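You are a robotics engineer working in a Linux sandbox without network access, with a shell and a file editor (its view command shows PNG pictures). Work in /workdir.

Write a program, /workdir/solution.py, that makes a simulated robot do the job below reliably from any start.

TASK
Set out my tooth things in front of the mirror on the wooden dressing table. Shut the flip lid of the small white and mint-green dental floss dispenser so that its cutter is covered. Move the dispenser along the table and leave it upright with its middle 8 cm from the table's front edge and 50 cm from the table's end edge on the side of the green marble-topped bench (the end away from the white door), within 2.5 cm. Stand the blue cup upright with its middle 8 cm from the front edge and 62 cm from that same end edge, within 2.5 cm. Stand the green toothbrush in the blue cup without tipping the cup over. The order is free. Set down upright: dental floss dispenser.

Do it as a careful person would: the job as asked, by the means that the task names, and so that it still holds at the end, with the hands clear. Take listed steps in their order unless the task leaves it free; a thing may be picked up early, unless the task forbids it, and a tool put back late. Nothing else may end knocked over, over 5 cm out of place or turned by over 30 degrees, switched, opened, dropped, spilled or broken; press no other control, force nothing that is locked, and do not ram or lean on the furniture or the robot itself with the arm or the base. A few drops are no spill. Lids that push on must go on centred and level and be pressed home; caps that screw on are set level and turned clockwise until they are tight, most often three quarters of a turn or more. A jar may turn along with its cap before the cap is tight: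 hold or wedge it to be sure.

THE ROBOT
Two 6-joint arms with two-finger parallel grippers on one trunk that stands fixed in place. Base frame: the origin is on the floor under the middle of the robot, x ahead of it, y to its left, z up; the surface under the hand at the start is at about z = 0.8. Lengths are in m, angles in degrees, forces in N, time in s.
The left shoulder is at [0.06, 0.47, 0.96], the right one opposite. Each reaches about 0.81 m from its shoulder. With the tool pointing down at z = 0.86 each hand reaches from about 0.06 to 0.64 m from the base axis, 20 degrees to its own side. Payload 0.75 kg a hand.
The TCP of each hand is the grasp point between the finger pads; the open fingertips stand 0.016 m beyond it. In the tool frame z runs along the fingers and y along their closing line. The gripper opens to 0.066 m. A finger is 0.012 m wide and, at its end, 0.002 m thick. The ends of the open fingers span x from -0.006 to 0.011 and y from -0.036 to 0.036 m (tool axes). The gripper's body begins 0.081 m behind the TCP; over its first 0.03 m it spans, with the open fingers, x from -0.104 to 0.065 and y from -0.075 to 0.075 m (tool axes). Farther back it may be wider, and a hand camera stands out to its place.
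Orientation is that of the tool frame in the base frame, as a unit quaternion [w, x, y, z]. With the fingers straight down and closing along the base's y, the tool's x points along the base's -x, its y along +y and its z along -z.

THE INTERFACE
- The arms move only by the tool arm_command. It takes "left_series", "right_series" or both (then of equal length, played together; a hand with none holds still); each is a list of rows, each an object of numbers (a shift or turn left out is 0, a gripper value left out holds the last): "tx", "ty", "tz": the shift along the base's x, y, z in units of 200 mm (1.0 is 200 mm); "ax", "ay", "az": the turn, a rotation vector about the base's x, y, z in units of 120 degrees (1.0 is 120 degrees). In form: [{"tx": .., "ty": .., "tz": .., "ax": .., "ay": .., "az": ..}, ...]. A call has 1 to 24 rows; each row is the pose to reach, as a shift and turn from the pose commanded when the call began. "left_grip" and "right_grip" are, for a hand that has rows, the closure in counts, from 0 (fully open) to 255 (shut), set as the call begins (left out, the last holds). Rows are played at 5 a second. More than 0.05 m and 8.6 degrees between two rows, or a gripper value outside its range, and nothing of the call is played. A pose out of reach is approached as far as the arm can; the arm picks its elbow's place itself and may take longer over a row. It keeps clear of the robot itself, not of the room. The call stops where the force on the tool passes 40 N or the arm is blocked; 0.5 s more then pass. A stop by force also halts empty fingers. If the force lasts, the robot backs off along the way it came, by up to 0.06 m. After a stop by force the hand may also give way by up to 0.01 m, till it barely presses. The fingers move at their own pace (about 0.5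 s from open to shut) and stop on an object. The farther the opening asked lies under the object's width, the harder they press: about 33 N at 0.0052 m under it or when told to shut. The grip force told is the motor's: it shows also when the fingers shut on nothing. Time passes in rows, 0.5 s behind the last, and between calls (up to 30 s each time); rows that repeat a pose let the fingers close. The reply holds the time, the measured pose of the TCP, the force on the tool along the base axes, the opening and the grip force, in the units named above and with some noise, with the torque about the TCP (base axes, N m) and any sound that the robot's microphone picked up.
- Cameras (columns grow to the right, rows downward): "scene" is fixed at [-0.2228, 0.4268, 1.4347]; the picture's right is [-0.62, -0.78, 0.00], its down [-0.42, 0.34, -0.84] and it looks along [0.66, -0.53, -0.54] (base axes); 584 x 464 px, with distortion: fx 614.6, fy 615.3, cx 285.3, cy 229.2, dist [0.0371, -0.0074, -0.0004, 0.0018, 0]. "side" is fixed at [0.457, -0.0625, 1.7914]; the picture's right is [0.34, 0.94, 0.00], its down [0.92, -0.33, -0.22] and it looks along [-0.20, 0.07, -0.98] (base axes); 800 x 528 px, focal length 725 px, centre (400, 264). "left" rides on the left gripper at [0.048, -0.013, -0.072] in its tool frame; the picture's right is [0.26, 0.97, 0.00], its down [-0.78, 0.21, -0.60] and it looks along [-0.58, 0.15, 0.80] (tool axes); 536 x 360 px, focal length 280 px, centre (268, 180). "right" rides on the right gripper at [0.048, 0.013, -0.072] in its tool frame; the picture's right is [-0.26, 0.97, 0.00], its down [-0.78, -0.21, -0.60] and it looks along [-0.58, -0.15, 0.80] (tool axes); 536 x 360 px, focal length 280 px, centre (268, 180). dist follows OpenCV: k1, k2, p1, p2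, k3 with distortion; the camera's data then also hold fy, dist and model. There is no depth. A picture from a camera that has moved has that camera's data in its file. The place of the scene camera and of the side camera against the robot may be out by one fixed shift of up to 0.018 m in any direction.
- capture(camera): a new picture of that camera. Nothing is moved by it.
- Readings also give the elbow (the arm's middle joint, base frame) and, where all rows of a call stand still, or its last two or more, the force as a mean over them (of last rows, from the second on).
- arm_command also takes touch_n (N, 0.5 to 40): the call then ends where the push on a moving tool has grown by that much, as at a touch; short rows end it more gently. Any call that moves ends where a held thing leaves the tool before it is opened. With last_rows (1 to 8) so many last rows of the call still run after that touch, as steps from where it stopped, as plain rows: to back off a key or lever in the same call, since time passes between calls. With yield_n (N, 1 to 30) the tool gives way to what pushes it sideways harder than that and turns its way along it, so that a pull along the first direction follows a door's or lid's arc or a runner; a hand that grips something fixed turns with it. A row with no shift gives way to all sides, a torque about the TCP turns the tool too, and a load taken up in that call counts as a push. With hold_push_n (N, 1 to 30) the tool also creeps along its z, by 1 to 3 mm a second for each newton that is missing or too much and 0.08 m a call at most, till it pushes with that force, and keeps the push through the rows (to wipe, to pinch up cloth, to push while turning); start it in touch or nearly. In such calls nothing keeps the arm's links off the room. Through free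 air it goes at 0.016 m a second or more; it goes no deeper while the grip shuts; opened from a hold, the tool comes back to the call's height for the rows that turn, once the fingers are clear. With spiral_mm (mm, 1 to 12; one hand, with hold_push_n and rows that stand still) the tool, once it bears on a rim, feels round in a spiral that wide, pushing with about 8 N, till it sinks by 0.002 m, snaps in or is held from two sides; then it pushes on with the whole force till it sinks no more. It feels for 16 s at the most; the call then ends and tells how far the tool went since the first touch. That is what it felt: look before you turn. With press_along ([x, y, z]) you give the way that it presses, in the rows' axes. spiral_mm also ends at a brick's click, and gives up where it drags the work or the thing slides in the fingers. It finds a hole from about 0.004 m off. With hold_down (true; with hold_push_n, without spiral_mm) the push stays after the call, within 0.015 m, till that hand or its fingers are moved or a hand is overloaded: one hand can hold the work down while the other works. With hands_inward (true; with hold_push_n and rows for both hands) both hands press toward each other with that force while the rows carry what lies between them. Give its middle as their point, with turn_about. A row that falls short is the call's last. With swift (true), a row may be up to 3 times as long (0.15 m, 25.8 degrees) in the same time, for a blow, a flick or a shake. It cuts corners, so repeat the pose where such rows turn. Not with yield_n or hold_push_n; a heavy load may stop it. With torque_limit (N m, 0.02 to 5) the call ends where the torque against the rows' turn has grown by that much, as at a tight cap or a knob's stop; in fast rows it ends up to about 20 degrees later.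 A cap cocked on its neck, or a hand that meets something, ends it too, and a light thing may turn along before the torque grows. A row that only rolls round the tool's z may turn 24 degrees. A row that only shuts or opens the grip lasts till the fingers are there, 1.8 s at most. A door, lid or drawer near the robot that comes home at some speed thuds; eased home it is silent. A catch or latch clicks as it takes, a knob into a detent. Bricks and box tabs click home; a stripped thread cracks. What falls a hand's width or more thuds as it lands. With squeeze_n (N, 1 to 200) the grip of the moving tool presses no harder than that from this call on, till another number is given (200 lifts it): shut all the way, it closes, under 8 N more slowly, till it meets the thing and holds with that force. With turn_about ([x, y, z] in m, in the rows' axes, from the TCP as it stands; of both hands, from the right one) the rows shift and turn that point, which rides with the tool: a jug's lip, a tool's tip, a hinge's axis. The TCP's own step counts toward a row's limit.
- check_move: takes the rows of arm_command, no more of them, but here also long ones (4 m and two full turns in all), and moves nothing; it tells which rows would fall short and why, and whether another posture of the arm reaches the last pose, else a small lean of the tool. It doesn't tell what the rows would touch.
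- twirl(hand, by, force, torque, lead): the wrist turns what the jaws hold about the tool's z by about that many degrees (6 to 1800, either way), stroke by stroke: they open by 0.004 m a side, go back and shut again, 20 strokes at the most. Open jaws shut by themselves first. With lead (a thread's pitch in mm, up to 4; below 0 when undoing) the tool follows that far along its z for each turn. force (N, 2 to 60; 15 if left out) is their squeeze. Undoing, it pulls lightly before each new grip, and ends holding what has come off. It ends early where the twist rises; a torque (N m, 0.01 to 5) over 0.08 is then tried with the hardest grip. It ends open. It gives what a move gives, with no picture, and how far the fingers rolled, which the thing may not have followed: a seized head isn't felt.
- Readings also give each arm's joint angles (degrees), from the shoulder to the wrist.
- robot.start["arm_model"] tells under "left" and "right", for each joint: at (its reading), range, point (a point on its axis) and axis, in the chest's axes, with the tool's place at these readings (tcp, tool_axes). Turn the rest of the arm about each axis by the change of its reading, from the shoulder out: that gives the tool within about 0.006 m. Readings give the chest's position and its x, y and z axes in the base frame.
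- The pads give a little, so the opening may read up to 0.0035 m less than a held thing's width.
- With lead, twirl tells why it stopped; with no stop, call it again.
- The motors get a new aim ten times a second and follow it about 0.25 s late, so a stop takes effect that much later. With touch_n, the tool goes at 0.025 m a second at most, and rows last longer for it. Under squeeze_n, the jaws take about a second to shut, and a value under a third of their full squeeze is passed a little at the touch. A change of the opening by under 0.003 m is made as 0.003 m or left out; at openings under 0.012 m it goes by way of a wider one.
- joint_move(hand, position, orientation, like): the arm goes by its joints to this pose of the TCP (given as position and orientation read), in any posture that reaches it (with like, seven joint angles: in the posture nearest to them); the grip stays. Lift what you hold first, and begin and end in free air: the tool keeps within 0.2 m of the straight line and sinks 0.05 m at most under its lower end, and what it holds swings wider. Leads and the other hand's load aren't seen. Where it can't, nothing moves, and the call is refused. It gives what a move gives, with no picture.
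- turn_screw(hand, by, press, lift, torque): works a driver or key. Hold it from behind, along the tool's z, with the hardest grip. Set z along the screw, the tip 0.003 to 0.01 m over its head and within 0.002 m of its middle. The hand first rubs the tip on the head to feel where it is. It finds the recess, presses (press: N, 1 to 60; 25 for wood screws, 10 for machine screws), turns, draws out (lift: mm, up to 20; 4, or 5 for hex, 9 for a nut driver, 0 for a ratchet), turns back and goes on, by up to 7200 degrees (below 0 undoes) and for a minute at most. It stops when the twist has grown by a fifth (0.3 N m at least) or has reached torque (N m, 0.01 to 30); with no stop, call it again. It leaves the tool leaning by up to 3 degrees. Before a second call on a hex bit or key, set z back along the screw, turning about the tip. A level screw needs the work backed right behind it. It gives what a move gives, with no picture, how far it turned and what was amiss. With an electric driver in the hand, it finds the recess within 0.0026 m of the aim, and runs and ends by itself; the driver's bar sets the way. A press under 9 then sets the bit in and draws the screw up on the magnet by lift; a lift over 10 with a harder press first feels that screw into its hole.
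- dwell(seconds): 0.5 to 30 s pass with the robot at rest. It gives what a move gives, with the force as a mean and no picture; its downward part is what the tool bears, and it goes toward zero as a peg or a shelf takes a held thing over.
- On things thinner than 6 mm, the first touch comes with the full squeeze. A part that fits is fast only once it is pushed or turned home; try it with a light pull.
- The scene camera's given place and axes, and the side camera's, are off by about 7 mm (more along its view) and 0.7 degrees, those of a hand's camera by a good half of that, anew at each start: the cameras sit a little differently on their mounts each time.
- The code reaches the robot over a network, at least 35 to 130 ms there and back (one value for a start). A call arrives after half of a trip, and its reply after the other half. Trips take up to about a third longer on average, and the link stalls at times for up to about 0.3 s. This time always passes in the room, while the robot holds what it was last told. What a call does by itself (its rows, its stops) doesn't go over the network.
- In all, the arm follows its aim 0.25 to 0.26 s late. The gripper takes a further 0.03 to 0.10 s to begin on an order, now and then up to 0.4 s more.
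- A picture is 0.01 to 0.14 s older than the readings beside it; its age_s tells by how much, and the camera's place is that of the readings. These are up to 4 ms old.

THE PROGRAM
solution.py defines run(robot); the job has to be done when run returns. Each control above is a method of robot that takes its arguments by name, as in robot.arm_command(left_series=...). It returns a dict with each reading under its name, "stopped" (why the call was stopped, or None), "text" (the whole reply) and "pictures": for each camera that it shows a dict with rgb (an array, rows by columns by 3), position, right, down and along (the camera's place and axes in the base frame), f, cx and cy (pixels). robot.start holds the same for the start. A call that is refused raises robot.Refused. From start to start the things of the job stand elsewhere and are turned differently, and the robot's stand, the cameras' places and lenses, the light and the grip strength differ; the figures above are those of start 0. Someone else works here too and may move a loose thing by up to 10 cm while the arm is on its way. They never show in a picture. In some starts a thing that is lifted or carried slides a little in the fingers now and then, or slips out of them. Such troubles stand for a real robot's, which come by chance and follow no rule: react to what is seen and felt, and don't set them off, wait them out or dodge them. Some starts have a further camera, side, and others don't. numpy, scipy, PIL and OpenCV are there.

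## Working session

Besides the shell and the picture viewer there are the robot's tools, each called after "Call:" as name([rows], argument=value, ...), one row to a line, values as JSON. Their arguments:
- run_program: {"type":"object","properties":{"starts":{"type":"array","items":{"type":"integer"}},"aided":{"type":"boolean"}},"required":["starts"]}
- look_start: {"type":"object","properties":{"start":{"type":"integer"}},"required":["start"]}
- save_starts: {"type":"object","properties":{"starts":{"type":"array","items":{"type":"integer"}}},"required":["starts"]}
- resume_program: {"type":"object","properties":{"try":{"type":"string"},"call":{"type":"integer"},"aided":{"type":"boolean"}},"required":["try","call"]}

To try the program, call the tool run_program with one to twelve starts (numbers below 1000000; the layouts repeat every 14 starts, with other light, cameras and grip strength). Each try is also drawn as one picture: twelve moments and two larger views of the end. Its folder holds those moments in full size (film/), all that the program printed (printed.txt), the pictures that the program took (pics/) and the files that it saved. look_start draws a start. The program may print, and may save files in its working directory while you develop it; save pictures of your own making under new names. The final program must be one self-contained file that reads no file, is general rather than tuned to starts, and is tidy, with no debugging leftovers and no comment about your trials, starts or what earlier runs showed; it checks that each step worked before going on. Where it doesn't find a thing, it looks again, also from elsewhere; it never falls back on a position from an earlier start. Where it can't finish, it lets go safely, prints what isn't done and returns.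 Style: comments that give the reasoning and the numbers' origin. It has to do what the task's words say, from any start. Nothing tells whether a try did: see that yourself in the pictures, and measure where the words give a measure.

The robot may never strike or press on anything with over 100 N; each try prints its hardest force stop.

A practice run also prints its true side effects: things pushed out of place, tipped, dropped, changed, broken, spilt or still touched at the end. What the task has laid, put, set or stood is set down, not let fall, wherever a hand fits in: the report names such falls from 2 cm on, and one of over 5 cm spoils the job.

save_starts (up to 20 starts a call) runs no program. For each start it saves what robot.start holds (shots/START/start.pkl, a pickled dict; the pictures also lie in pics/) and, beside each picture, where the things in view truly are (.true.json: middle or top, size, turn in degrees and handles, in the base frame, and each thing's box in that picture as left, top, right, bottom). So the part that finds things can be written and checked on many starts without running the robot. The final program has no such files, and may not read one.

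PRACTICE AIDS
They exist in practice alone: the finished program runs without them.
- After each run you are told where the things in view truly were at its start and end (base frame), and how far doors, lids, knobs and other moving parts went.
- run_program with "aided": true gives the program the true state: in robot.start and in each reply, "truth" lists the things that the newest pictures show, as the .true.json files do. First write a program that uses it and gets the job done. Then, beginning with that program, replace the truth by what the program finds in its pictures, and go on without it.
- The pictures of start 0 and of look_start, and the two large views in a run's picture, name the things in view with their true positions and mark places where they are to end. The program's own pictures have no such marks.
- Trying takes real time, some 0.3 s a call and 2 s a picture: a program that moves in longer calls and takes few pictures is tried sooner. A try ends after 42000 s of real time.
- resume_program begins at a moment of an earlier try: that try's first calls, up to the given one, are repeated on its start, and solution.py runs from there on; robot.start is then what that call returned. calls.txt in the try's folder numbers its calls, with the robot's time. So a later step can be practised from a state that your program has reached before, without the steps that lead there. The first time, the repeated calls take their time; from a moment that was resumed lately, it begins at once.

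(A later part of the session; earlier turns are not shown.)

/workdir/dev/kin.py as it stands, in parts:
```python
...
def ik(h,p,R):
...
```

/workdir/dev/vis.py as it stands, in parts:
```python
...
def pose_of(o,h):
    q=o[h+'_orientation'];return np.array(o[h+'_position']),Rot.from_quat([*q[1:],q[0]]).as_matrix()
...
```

```bash
cd /workdir; cat > tools/t5.py <<'E'
exec(open('dev/base.py').read());exec(open('dev/kin.py').read());exec(open('dev/vis.py').read())
np.set_printoptions(precision=2,suppress=True,linewidth=200,floatmode='fixed',sign=' ')
for run in sys.argv[1:]:
  L=pickle.load(open(f'runs/{run}/log.pkl','rb'))
  for h in('right','left'):
    p,R=pose_of(L[0][2],h);q0=ik(h,p,R);qc0=q0;E=[]
    for n,k,o in L[1:]:
        if n=='arm_command' and h+'_series' in k:
            r=k[h+'_series'][-1];p=p+np.array([r.get(a,0) for a in('tx','ty','tz')])*.2;R=Rot.from_rotvec([r.get(a,0)*120 for a in('ax','ay','az')],degrees=True).as_matrix()@R
            qc=ik(h,p,R);q=ik(h,*pose_of(o,h))
            if qc is not None and q is not None and q0 is not None:
                E.append(np.r_[qc-q,q-q0,q])
                if run==sys.argv[1] and h=='right' and len(E)<24: print('e',qc-q,'dq',np.round(q-q0,1),'q',q.round().astype(int),o[h+'_ft_force'])
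            q0=q
    E=np.array(E)
    print(run,h)
    for j in range(6):
        up=E[E[:,6+j]>1,j];dn=E[E[:,6+j]<-1,j];print('  ',j,'up',np.percentile(up,[15,50,85]),'down',np.percentile(dn,[15,50,85]))
E
python3 tools/t5.py 005_start2 005_start8
```

```text
e [ 0.30 -1.75  2.13 -0.02 -3.68 -0.17] dq [ -18.50  -22.80   45.20   17.10  -51.80 -153.70] q [ 42 -11 117  17  45 -94] [9.8, 9.3, 2.7]
e [ 0.09 -1.32  2.00  2.59 -3.46 -2.81] dq [ -5.90  -2.30   8.00  14.30  -9.40 -45.30] q [  36  -13  125   31   35 -139] [11.2, 9.2, 1.0]
e [ 0.47  0.85 -0.54 -0.90 -0.14  1.01] dq [ 18.20  15.90 -24.00 -35.20  17.40 172.50] q [ 54   3 101  -4  53  33] [-7.1, -12.1, -4.4]
e [-0.19  0.64 -0.74  0.86 -0.02 -0.21] dq [  5.00  11.70 -16.50  -3.40  13.00  78.10] q [ 59  15  84  -7  66 112] [-6.7, -14.2, -4.9]
e [-0.09  1.29 -2.07  0.03  1.32 -0.20] dq [ -4.80  19.70 -36.90   7.80  31.00 -57.90] q [ 54  35  48   1  97  54] [-13.6, -19.7, -8.2]
e [ 0.99 -1.12  1.23 -4.69 -1.40  4.54] dq [  7.20 -34.80  68.80 -23.90 -60.90 -64.10] q [ 61   0 116 -23  36 -11] [7.4, 12.7, -0.3]
e [ 0.69  0.72 -0.62 -1.58 -0.10  1.45] dq [  0.50  17.90 -32.90   7.00  30.70  -9.30] q [ 62  18  83 -16  67 -20] [-6.5, -13.0, -4.3]
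e [ 0.61 -0.65  1.37 -0.75 -2.16  0.40] dq [-20.00   1.60 -17.80  26.00  21.30 -36.80] q [ 42  19  66  10  88 -57] [-13.6, -12.0, -8.1]
e [ 0.85 -0.70  1.51 -1.27 -2.35  0.67] dq [-0.20  0.60 -4.80  0.50  4.30  0.40] q [ 42  20  61  10  92 -56] [-13.7, -12.8, -8.3]
e [ 0.81 -1.35  2.60 -1.18 -3.11  0.46] dq [ 0.00  0.10  3.60 -0.10 -3.30 -0.40] q [ 42  20  64  10  89 -57] [5.0, 5.6, 6.9]
e [ 0.58 -0.78  1.65 -1.15 -2.50  0.27] dq [-1.40  2.90 -4.40  0.20  1.50 -1.10] q [ 40  23  60  10  90 -58] [-14.8, -12.5, -8.1]
e [ 0.92 -3.14  2.68 -1.33 -2.97  0.63] dq [ 1.30 -1.10  4.30 -0.00 -1.70  1.00] q [ 41  22  64  10  89 -57] [17.4, 14.6, 6.6]
e [ 0.81 -0.66  1.47 -1.51 -2.31  0.52] dq [ 1.90  0.70 -3.70 -0.10  0.80  2.20] q [ 43  22  61  10  90 -55] [-14.8, -13.5, -9.1]
e [ 0.47 -3.05  2.55 -1.16 -2.95  0.27] dq [-1.50 -0.80  3.80 -0.10 -0.80 -1.80] q [ 42  22  64  10  89 -57] [18.0, 14.7, 6.4]
e [ 0.73 -1.58  1.14 -1.28 -2.07  1.61] dq [ -6.90 -30.20  51.10  17.30 -39.10  30.00] q [ 35  -9 116  28  50 -26] [10.7, 8.7, 2.2]
e [ 0.24  1.43 -2.18 -0.28  1.44  0.44] dq [ 32.30  32.70 -34.80 -53.60  19.60  95.40] q [ 67  24  81 -26  69  69] [-4.6, -15.0, -2.6]
e [ 0.23 -0.34  0.61 -0.37 -1.69 -0.35] dq [ -33.40   -4.40   -5.90   48.70   10.90 -141.90] q [ 34  20  75  23  80 -73] [-14.4, -9.2, -6.0]
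e [-0.06  0.67 -0.77  0.36  0.07  0.08] dq [ 44.40  -9.80  22.00 -58.10 -16.70 193.70] q [ 78  10  97 -36  63 121] [-1.9, -14.1, -2.6]
e [-0.27  0.61 -0.86  0.79 -0.02 -0.48] dq [ 2.50  1.20 -0.50 -3.00  1.90 10.90] q [ 81  11  96 -39  65 132] [-1.2, -14.6, -2.5]
e [ 0.19  1.01 -1.27 -0.37  0.24 -0.00] dq [ -53.40    7.30   -5.60   79.70    5.50 -129.70] q [ 27  18  91  41  71   2] [-14.3, -5.3, -1.9]
e [ 0.05  1.16 -2.03 -0.29  1.38  0.11] dq [ 27.50  20.50 -55.00 -41.00  34.10  61.90] q [  55   39   36    0  105   64] [-14.9, -20.4, -9.5]
e [-0.01  2.43 -4.56 -0.02  2.67 -0.12] dq [  0.10   3.50 -10.40  -0.30   6.90   0.20] q [  55   42   25    0  112   64] [-13.7, -20.8, -10.2]
e [-0.03 -1.31 -1.29 -0.02  0.87 -0.02] dq [ 0.00 -1.00  9.70  0.00 -6.40 -0.10] q [  55   41   35    0  105   64] [18.8, 26.6, 8.0]
005_start2 right
   0 up [-0.03  0.31  0.78] down [-0.16  0.22  0.52]
   1 up [-0.63  0.85  1.39] down [-2.91 -1.32 -0.23]
   2 up [-0.77  0.87  2.60] down [-2.06 -1.19  1.45]
   3 up [-1.14 -0.64  0.27] down [-1.27 -0.71  0.51]
   4 up [-2.16 -0.02  1.38] down [-3.47 -0.32  0.90]
   5 up [ 0.03  0.48  0.98] down [-0.40 -0.00  0.35]
005_start2 left
   0 up [-0.33 -0.03  0.41] down [-0.61 -0.29  0.13]
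   1 up [ 0.16  0.73  0.99] down [-2.12 -1.44 -0.92]
   2 up [-0.45  0.37  1.32] down [-1.30 -0.92 -0.21]
   3 up [-0.75  0.72  1.52] down [-1.04  0.11  1.98]
   4 up [-0.36  0.25  0.73] down [-2.69 -0.92 -0.04]
   5 up [-1.69 -0.06  0.63] down [-1.19 -0.15  0.10]
005_start8 right
   0 up [-0.01  0.20  0.83] down [-0.30  0.13  0.38]
   1 up [-0.13  0.89  1.14] down [-1.62 -1.07 -0.59]
   2 up [-0.30  0.60  1.53] down [-1.53 -1.07  0.18]
   3 up [-0.80 -0.33  0.45] down [-0.79 -0.48  0.43]
   4 up [-1.40  0.21  0.64] down [-2.41 -0.35  0.13]
   5 up [-0.10  0.11  0.87] down [-0.43 -0.14  0.16]
005_start8 left
   0 up [-0.40 -0.26  0.26] down [-0.67 -0.27 -0.04]
   1 up [-0.24  1.23  2.25] down [-2.25 -1.26 -0.87]
   2 up [-1.64  0.51  2.86] down [-4.12 -2.19 -0.12]
   3 up [-0.45  0.33  1.99] down [-0.61  0.34  1.12]
   4 up [-1.33  1.06  2.07] down [-3.81 -1.01  0.92]
   5 up [-4.05  0.03  0.61] down [-4.11 -0.77  0.20]
```

```bash
cd /workdir && ls -la . dev tools view | head -80 && cat dev/base.py dev/kin.py
```

```text
.:
total 44
drwxr-xr-x  9 agent agent 4096 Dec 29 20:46 .
drwxr-xr-x 22 root  root  4096 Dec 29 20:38 ..
drwxr-xr-x  2 agent agent 4096 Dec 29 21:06 dev
drwxr-xr-x  2 agent agent 4096 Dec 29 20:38 pics
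drwxr-xr-x  6 agent agent 4096 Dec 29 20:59 runs
drwxr-xr-x 62 agent agent 4096 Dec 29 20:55 shots
-rw-r--r--  1 agent agent 6572 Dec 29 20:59 solution.py
drwxr-xr-x  3 agent agent 4096 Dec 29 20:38 start0
drwxr-xr-x  2 agent agent 4096 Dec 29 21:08 tools
drwxr-xr-x  2 agent agent 4096 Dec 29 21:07 view

dev:
total 32
drwxr-xr-x 2 agent agent 4096 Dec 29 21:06 .
drwxr-xr-x 9 agent agent 4096 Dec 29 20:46 ..
-rw-r--r-- 1 agent agent 2489 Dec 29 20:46 base.py
-rw-r--r-- 1 agent agent 1512 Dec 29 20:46 e1.py
-rw-r--r-- 1 agent agent 1545 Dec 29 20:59 e2.py
-rw-r--r-- 1 agent agent 2538 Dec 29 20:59 kin.py
-rw-r--r-- 1 agent agent 7839 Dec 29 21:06 vis.py

tools:
total 56
drwxr-xr-x 2 agent agent 4096 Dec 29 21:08 .
drwxr-xr-x 9 agent agent 4096 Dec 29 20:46 ..
-rw-r--r-- 1 agent agent 1235 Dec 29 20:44 camerr.py
-rw-r--r-- 1 agent agent 1528 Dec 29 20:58 colstat.py
-rw-r--r-- 1 agent agent  822 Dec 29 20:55 crops.py
-rw-r--r-- 1 agent agent 1001 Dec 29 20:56 fing.py
-rw-r--r-- 1 agent agent 3681 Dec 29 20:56 fingfit.py
-rw-r--r-- 1 agent agent  796 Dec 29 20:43 mont.py
-rw-r--r-- 1 agent agent  913 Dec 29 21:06 t1.py
-rw-r--r-- 1 agent agent 3396 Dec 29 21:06 t2.py
-rw-r--r-- 1 agent agent  477 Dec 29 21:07 t3.py
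-rw-r--r-- 1 agent agent 1701 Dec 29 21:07 t4.py
-rw-r--r-- 1 agent agent 1103 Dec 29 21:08 t5.py
-rw-r--r-- 1 agent agent  811 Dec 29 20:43 truth.py

view:
total 4960
drwxr-xr-x 2 agent agent    4096 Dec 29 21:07 .
drwxr-xr-x 9 agent agent    4096 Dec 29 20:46 ..
-rw-r--r-- 1 agent agent 2584594 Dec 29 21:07 a.png
-rw-r--r-- 1 agent agent 1996055 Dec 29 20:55 b.png
-rw-r--r-- 1 agent agent  482390 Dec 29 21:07 rows.pkl
import numpy as np, pickle, time, os, sys
from scipy.spatial.transform import Rotation as Rot
np.set_printoptions(precision=4,suppress=True,linewidth=200)
DOWN=np.diag([-1.,1.,-1.])
def Rz(a): return Rot.from_euler('z',a,degrees=True).as_matrix()
def Ry(a): return Rot.from_euler('y',a,degrees=True).as_matrix()
def Rx(a): return Rot.from_euler('x',a,degrees=True).as_matrix()
def tool(az,tilt,roll=0):
    "fingers lean by tilt towards azimuth az; roll about the tool axis"
    return Rz(az)@Ry(-tilt)@DOWN@Rz(roll)
class Dev:
    def __init__(s,robot):
        s.r=robot; s.last=robot.start; s.log=[('start',{},robot.start)]
    def call(s,name,**kw):
        o=getattr(s.r,name)(**kw); s.log.append((name,kw,o))
        if 'left_position' in o: s.last=o
        return o
    def pose(s,h):
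        q=s.last[h+'_orientation']
        return np.array(s.last[h+'_position']),Rot.from_quat([q[1],q[2],q[3],q[0]]).as_matrix()
    def rows(s,d,rv,step=0.04,astep=8,hold=0):
        n=max(1,int(np.ceil(max(np.linalg.norm(d)/step,np.degrees(np.linalg.norm(rv))/astep))))
        out=[]
        for k in list(range(1,n+1))+[n]*hold:
            a=d*k/n/0.2;b=np.degrees(rv)*k/n/120
            out.append(dict(tx=a[0],ty=a[1],tz=a[2],ax=b[0],ay=b[1],az=b[2]))
        return [{k:float(v) for k,v in r.items()} for r in out]
    def shift(s,h,d,rv=np.zeros(3),step=0.04,hold=0,grip=None,**kw):
        rows=s.rows(np.array(d,float),np.array(rv,float),step,hold=hold)
        if grip is not None: kw[h+'_grip']=grip
        return s.call('arm_command',**{h+'_series':rows},**kw)
    def move(s,h,p,R=None,step=0.04,fix=0,**kw):
        for i in range(1+fix):
            p0,R0=s.pose(h)
            rv=Rot.from_matrix(R@R0.T).as_rotvec() if R is not None else np.zeros(3)
            d=np.array(p)-p0
            n=max(np.linalg.norm(d)/step,np.degrees(np.linalg.norm(rv))/8)
            m=int(np.ceil(n/22)) or 1
            for j in range(m): o=s.shift(h,d/m,rv/m,step,**kw)
            p1,R1=s.pose(h)
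            print(h,'move',np.array(p),'err mm',np.round((p1-p)*1000,1),'deg',np.round(np.degrees(Rot.from_matrix(R1@R.T).as_rotvec()),1) if R is not None else '',o['stopped'],'t',o['t'],'F',o[h+'_ft_force'],'q',o[h+'_joint angles'],list(o.get('pictures',{})))
        return o
    def truth(s,name):
        for n,k,o in s.log[::-1]:
            for t in o.get('truth',[]) or []:
                if t['name']==name: return t
    def save(s):
        pickle.dump(s.log,open('log.pkl','wb'))
SHOULDER={'left':np.array([0.06,0.47,0.96]),'right':np.array([0.06,-0.47,0.96])}
def ik(h,p,R):
    w=p-0.2*R[:,2]-SHOULDER[h]
    L1,L2=0.3058,0.3
    d=np.linalg.norm(w)
    c=(d*d-L1*L1-L2*L2)/(2*L1*L2)
    if c>1: return None
    bend=np.arccos(c)
    upper=np.arctan2(np.hypot(w[0],w[1]),w[2])-np.arctan2(L2*np.sin(bend),L1+L2*np.cos(bend))
    az=np.degrees(np.arctan2(w[1],w[0]))
    F=Rz(az)@Ry(np.degrees(upper+bend))
    a,b,c=Rot.from_matrix(F.T@R).as_euler('ZYZ',degrees=True)
    return np.array([az,np.degrees(upper)-11.3,np.degrees(bend)+11.3,a,b,c])
def ok_q(q): return q is not None and q[2]>32 and q[1]<66 and abs(q[3])<100 and 15<q[4]<120 and abs(q[5])<165
def path(h,p0,R0,p1,R1,step=0.035,astep=7.5):
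    z0,z1=R0[:,2],R1[:,2];ax=np.cross(z0,z1);sw=ax/max(np.linalg.norm(ax),1e-9)*np.arccos(np.clip(z0@z1,-1,1))
    M=(Rot.from_rotvec(sw).as_matrix()@R0).T@R1;tw=np.degrees(np.arctan2(M[1,0],M[0,0]))
    best=None
    for t in (tw,tw-np.sign(tw)*360):
        n=max(1,int(np.ceil(max(np.linalg.norm(p1-p0)/step,np.hypot(np.degrees(np.linalg.norm(sw)),t)/astep))))
        P=[(p0+(p1-p0)*k/n,Rot.from_rotvec(sw*k/n).as_matrix()@R0@Rz(t*k/n)) for k in range(n+1)]
        Q=[ik(h,*x) for x in P];Q=np.array([q for q in Q if q is not None])
        if len(Q)<2 or np.abs(np.diff(Q[:,5])).max()<180: return P
    return None
def go(D,h,p,R,step=0.035,fix=0,tol=0.001,quiet=False,**kw):
    p=np.array(p,float)
    for i in range(1+fix):
        P=path(h,*D.pose(h),p,R,step)
        k=0
        while k<len(P)-1:
            seg=P[k:k+19];a,A=seg[0]
            rows=[]
            for b,B in seg[1:]:
                rows.append(dict(zip(('tx','ty','tz','ax','ay','az'),map(float,np.r_[(b-a)/0.2,Rot.from_matrix(B@A.T).as_rotvec(degrees=True)/120]))))
            o=D.call('arm_command',**{h+'_series':rows},**kw);k+=18
            if o['stopped']: break
        p1,R1=D.pose(h);e=Rot.from_matrix(R1@R.T).as_rotvec(degrees=True)
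        if o['stopped'] or (np.linalg.norm(p1-p)<tol and np.linalg.norm(e)<1): break
    if not quiet: print(h,'go',p,'n',i,'err',np.round((p1-p)*1000,1),np.round(e,1),o['stopped'],'t',o['t'],'F',o[h+'_ft_force'],'q',o[h+'_joint angles'])
    return o
def grip(D,h,gap,**kw):
    o=D.call('arm_command',**{h+'_series':[{}],h+'_grip':int(round(255*(1-gap/0.066)))},**kw)
    print(h,'grip',gap,'->',o[h+'_finger_gap'],o[h+'_finger_force'],o['t'],o['stopped']);return o
HANDPTS=np.array([[x,y,z] for x in(-.104,.065) for y in(-.075,.075) for z in(-.081,-.14)]+[[0,.036,.016],[0,-.036,.016]])
```

```bash
cd /workdir && cat dev/vis.py && cat dev/e2.py && cat tools/t4.py
```

```text
import cv2
from scipy.ndimage import map_coordinates
MOUNT={'left':(np.array([0.0483,-0.0128,-0.0719]),np.array([[0.2562,0.9666,0.],[-0.7757,0.2054,-0.5968],[-0.5768,0.1529,0.8024]])),
       'right':(np.array([0.0483,0.0128,-0.0729]),np.array([[-0.2562,0.9666,0.],[-0.7757,-0.2054,-0.5968],[-0.5768,-0.1529,0.8024]]))}
def turn(v): return cv2.Rodrigues(np.asarray(v,float))[0]
def finger_edges(gap,side,back=0.035):
    a=np.array([0.0082,0.0004,0.0168]);b=np.array([-0.0018,0,0.0158])
    P=np.array([a+back*np.array([0.213,0.40,-1]),a,b,b+back*np.array([-0.342,0.09,-1])])
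    return (P+[0,gap/2,0])*[1,side,1]
def finger_solid(gap,side):
    wedge=np.array([[0.0085,0,0.017],[-0.002,0,0.016],[0.0085,0.002,0.016],[0.0235,0.029,-0.053],[0.0235,0.006,-0.053],[-0.026,0.006,-0.053],[-0.026,0.029,-0.053]])
    base=np.array([[x,y,z] for x,z in((0.022,-0.040),(0.029,-0.047),(0.031,-0.056),(0.0,-0.056)) for y in(0.005,0.029)])
    return [(P+[0,gap/2,0])*[1,side,1] for P in(wedge,base)]
class View:
    def __init__(s,pic,centre=None,axes=None):
        rgb=pic['rgb'];s.f=pic['f'];s.c=np.array([pic['cx'],pic['cy']])-0.5
        if 'dist' in pic:
            K=np.array([[s.f,0,s.c[0]],[0,pic.get('fy',s.f),s.c[1]],[0,0,1]]);N=K.copy();N[1,1]=s.f
            rgb=cv2.undistort(rgb,K,np.asarray(pic['dist'],float),None,N)
        s.rgb=rgb;s.centre=np.array(pic['position']) if centre is None else centre
        s.axes=np.array([pic['right'],pic['down'],pic['along']]) if axes is None else axes
        s.smooth=cv2.GaussianBlur(rgb.astype(np.float32),(0,0),0.8)
        s.hue,s.sat,s.val=cv2.split(cv2.cvtColor(s.smooth/255,cv2.COLOR_RGB2HSV))
        s.seen=np.ones(rgb.shape[:2],np.float32)
        r,g,b=cv2.split(s.smooth+6)
        cool=np.log((g+b)/(2*r))
        s.wood=(s.hue>15)&(s.hue<50)&(s.sat>0.25)&(s.val>0.3)
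        level=np.median(cool[s.wood]) if s.wood.any() else -0.5
        s.thing=np.clip(1-cool/level,0,1)
    def project(s,P):
        q=(P-s.centre)@s.axes.T
        return s.f*q[...,:2]/np.maximum(q[...,2:],0.004)+s.c
    def rays(s,px):
        px=np.asarray(px,float);d=np.concatenate([(px-s.c)/s.f,np.ones(px.shape[:-1]+(1,))],-1)@s.axes
        return d/np.linalg.norm(d,axis=-1,keepdims=True)
    def on_level(s,px,z):
        d=s.rays(px);return s.centre+d*((z-s.centre[2])/np.minimum(d[...,2:],-1e-3))
    def draw(s,clouds):
        m=np.zeros(s.seen.shape,np.uint8)
        for P in clouds: cv2.fillConvexPoly(m,cv2.convexHull(np.round(np.clip(s.project(P),-9e3,9e3)*8).astype(np.int32)),1,shift=3)
        return m
def sample(img,px,outside=0.):
    px=px.astype(np.float32)
    return cv2.remap(img,px[...,0],px[...,1],cv2.INTER_LINEAR,borderMode=cv2.BORDER_CONSTANT,borderValue=outside)
def find_steps(view,inside,at,normal,reach,least=0.3):
    t=np.arange(-reach-3,reach+3.1,0.5);px=at[:,None]+normal[:,None]*t[None,:,None]
    p=sample(inside,px);seen=sample(view.seen,px)
    k=np.r_[np.ones(6),0,-np.ones(6)][None]/6
    step=cv2.filter2D(p,-1,k);free=cv2.blur(seen,(13,1))>0.99
    score=np.where(free,step*(1-0.3*np.abs(t)/reach),0)[:,6:-6]
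    j=score.argmax(1)+6;i=np.arange(len(at))
    ok=(score.max(1)>0)&(step[i,j]>least)&(j>6)&(j<len(t)-7)&free[i,j-1]&free[i,j+1]
    g=(np.gradient(sample(view.smooth,px),axis=1)**2).sum(2)*np.exp(-((t[None]-t[j][:,None])/2.)**2)+1e-9
    return (g*t).sum(1)/g.sum(1),ok
def outline(view,clouds,spacing=3.):
    "points along the outer outline: the two model points each lies between, its share, and the outward normal"
    polys=[];out=[];first=0
    for P in clouds:
        u=view.project(P);h=cv2.convexHull(u.astype(np.float32),returnPoints=False)[:,0]
        e=u[np.roll(h,-1)]-u[h];L=np.linalg.norm(e,axis=1)+1e-9;n=np.c_[e[:,1],-e[:,0]]/L[:,None]
        cum=np.r_[0,np.cumsum(L)];m=int(np.clip(cum[-1]/spacing,16,110));d=(np.arange(m)+.5)*cum[-1]/m
        k=np.searchsorted(cum,d)-1;w=(d-cum[k])/L[k]
        out.append((first+h[k],first+np.roll(h,-1)[k],w,n[k],u[h[k]]+w[:,None]*e[k]));polys.append((n,(n*u[h]).sum(1)));first+=len(P)
    res=[]
    for i,o in enumerate(out):
        keep=np.ones(len(o[0]),bool)
        for j,(n,d) in enumerate(polys):
            if j!=i: keep&=((o[4]+2*o[3])@n.T-d).max(1)>0
        res.append([a[keep] for a in o])
    return [np.concatenate(a) for a in zip(*res)]
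def fit(terms,x,prior,sigma,reaches=(12,8,5,3,3),noise=3.):
    x=np.array(x,float);sigma=np.array(sigma,float);free=np.flatnonzero(sigma>0)
    for reach in reaches:
        obs=[]
        for view,model in terms:
            a,b,w,n,u=outline(view,model(x));off,ok=find_steps(view,view.thing,u,n,reach)
            obs.append((a[ok],b[ok],w[ok,None],n[ok],((u+n*off[:,None])*n).sum(1)[ok],(sample(view.seen,u[None])[0]>.99).sum()))
        def miss(x):
            r=[]
            for (view,model),(a,b,w,n,d,_) in zip(terms,obs):
                u=view.project(np.vstack(model(x)));r.append(((u[a]*(1-w)+u[b]*w)*n).sum(1)-d)
            return np.concatenate(r)
        r=miss(x);J=np.zeros((len(r),len(free)))
        for k,i in enumerate(free):
            y=x.copy();y[i]+=sigma[i]*1e-3;J[:,k]=(miss(y)-r)*1e3
        z=(x-prior)[free]/sigma[free];d=np.zeros(len(free));scale=max(reach/4,0.7)
        for _ in range(5):
            W=1/(1+((r+J@d)/scale)**2)/noise**2
            H=J.T@(J*W[:,None])+np.eye(len(free));d=-np.linalg.solve(H,J.T@(W*r)+z)
        x[free]+=d*sigma[free]
    r=miss(x);sd=np.zeros(len(x));sd[free]=np.sqrt(np.diag(np.linalg.inv(H)))*sigma[free]
    return x,dict(good=int((np.abs(r)<1.5).sum()),n=sum(o[5] for o in obs),sd=sd,med=float(np.median(np.abs(r))) if len(r) else 9)
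def rounded_box(size,r):
    a=np.linspace(0,np.pi/2,4)
    d=np.unique(np.round([[np.cos(u)*np.cos(v),np.sin(u)*np.cos(v),np.sin(v)] for u in a for v in a],6),axis=0)
    return np.vstack([(np.array(size)/2-r+r*d)*[i,j,k] for i in(-1,1) for j in(-1,1) for k in(-1,1)])
def rings(profile,n=32):
    a=np.arange(n)*2*np.pi/n
    return np.vstack([np.c_[r*np.cos(a),r*np.sin(a),np.full(n,z)] for z,r in profile])
def mount_fit(h,pic,gap,x=None):
    c,C=MOUNT[h];v=View(pic);dark=np.clip(1.3-v.val/np.median(v.val[v.wood])*1.3+0.3,0,1).astype(np.float32)
    t=np.linspace(.1,.9,16)[:,None];P=[];T=[]
    for side in(-1,1):
        q=finger_edges(gap,side)
        for i in range(3): P.append(q[i]*(1-t)+q[i+1]*t);T.append(np.tile((q[i]-q[i+1])*side,(len(t),1)))
    P=np.vstack(P);T=np.vstack(T);sig=np.array([.004]*3+[.007]*3);x=np.zeros(6) if x is None else x.copy()
    def px(x,P):
        v.centre=c+x[:3];v.axes=C@turn(x[3:]);return v.project(P)
    for reach in(30,16,8,4,3):
        u=px(x,P);e=px(x,P+T*.01)-u;n=np.c_[e[:,1],-e[:,0]]/np.linalg.norm(e,axis=1)[:,None]
        off,ok=find_steps(v,dark,u,n,reach)
        J=np.array([((px(x+sig*np.eye(6)[i]*1e-3,P)-u)*n).sum(1)*1e3 for i in range(6)]).T[ok];r=-off[ok];d=np.zeros(6)
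        for _ in range(8):
            W=1/(1+((r+J@d)/max(reach/5,.5))**2);d=-np.linalg.solve(J.T@(J*W[:,None])+np.eye(6),J.T@(W*r)+x/sig)
        x+=d*sig
    return x,(np.abs(r+J@d)<1).sum()/len(P)
def pose_of(o,h):
    q=o[h+'_orientation'];return np.array(o[h+'_position']),Rot.from_quat([*q[1:],q[0]]).as_matrix()
def hand_view(h,pic,mount,gap):
    c,C=MOUNT[h];A=np.array([pic['right'],pic['down'],pic['along']])
    U,_,Vt=np.linalg.svd(A.T@C);R=U@Vt;p=pic['position']-R@c
    v=View(pic,p+R@(c+mount[:3]),C@turn(mount[3:])@R.T);v.tcp=p;v.tool=R
    m=v.draw([p+P@R.T for side in(-1,1) for P in finger_solid(gap,side)])
    v.seen=1-cv2.dilate(m,np.ones((5,5),np.uint8)).astype(np.float32)
    return v
def overlay(v,clouds,s=1):
    im=cv2.resize(v.rgb[:,:,::-1].copy(),None,fx=s,fy=s,interpolation=cv2.INTER_CUBIC)
    for P in clouds: cv2.polylines(im,[cv2.convexHull(np.round(((v.project(P)+.5)*s-.5)*8).astype(np.int32))],True,(0,0,255),1,cv2.LINE_AA,3)
    return im
def run(robot):
    D=Dev(robot)
    rng=np.random.default_rng(1)
    try:
        fb=np.array(D.truth('dental floss box')['centre']);cup=np.array(D.truth('rinse cup')['centre']);tb=np.array(D.truth('toothbrush')['centre'])
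        park={'left':[0.25,0.42,1.08],'right':[0.25,-0.42,1.08]}
        go(D,'left',park['left'],DOWN)
        for h in ('right','left'):
            n=0
            while n<22:
                az0=60 if h=='right' else -60
                R=tool(az0+rng.uniform(-70,70),rng.uniform(0,45),rng.uniform(-130,130))
                d=R@np.array([-0.25,0,0.97]);tgt=(cup+fb)/2
                p=tgt-d*rng.uniform(0.2,0.32)-R@[0.048,0,-0.072]
                W=p+HANDPTS@R.T
                if not ok_q(ik(h,p,R)) or W[:,2].min()<0.925 or W[:,0].max()>0.56: continue
                P=path(h,*D.pose(h),p,R)
                if P is None or not all(ok_q(ik(h,*x)) and (x[0]+HANDPTS@x[1].T)[:,2].min()>0.92 and (x[0]+HANDPTS@x[1].T)[:,0].max()<0.57 for x in P[1:]): continue
                go(D,h,p,R);print('  ik',ik(h,*D.pose(h)));D.call('capture',camera=h);n+=1
                if n%6==0:
                    for dd in ([0,0,0.02],[0.02,0,0],[0,0.02,0]):
                        D.shift(h,dd);D.shift(h,-np.array(dd));D.call('capture',camera=h)
            go(D,h,park[h],DOWN)
            if h=='right':
                for g in (0.066,0.05,0.035,0.02,0.01,0):
                    grip(D,h,g);D.call('capture',camera=h)
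        D.call('capture',camera='side');D.call('capture',camera='scene')
    finally:
        D.save()
import pickle,numpy as np
from scipy.spatial.transform import Rotation as Rot
np.set_printoptions(precision=2,suppress=True,linewidth=200,floatmode='fixed',sign=' ')
rows=pickle.load(open('view/rows.pkl','rb'))
def chain(m,q):
    R=np.eye(3);t=np.zeros(3);A=[];P=[]
    for i in(0,1,3,4,5,6):
        a=R@np.array(m['axis'][i]);p=R@np.array(m['point'][i])+t;A.append(a);P.append(p)
        Q=Rot.from_rotvec(a/np.linalg.norm(a)*np.radians(q[i]-m['at'][i])).as_matrix();R=Q@R;t=Q@(t-p)+p
    return np.array(A),np.array(P)+[0,0,.96],R@m['tcp']+t+[0,0,.96]
for run in sorted({r['run'] for r in rows}):
  am=pickle.load(open(f'runs/{run}/log.pkl','rb'))[0][2]['arm_model']
  for h in('right','left'):
    rs=[r for r in rows if r['run']==run and r['h']==h and r['i']['good']>150 and r['i']['good']>.8*r['i']['n']]
    for variant in('joint','joint+grav','joint+grav+toolpos'):
      Js=[];ys=[]
      for r in rs:
        A,P,tcp=chain(am[h],r['qs'][-1]);J=np.r_[A.T,np.cross(A,tcp-P).T]
        cols=[J]
        if 'grav' in variant:
            com=[(P[1]+P[2])/2,(P[2]+P[4])/2,P[4]+(tcp-P[4])*.35];ms=[.8,.8,.9]
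            tau=[sum(m*np.cross(c-P[j],[0,0,-9.8])@A[j] for c,m in list(zip(com,ms))[k:]) for j,k in((1,0),(2,1),(3,2),(4,2))]
            cols.append(J[:,1:5]*tau)
        if 'toolpos' in variant: cols.append(np.r_[np.zeros((3,3)),r['tool']]*.1)
        W=np.array([1/np.radians(.2)]*3+[1000]*3)[:,None]
        Js.append(np.hstack(cols)*W);ys.append(r['x']*W[:,0])
      J=np.vstack(Js);y=np.concatenate(ys);c=np.linalg.solve(J.T@J+np.eye(J.shape[1])/.1**2,J.T@y);res=(y-J@c).reshape(-1,6)*([.2]*3+[1]*3)
      print(run,h,len(rs),variant,np.degrees(c),'rms',np.sqrt((res**2).mean(0)))
```

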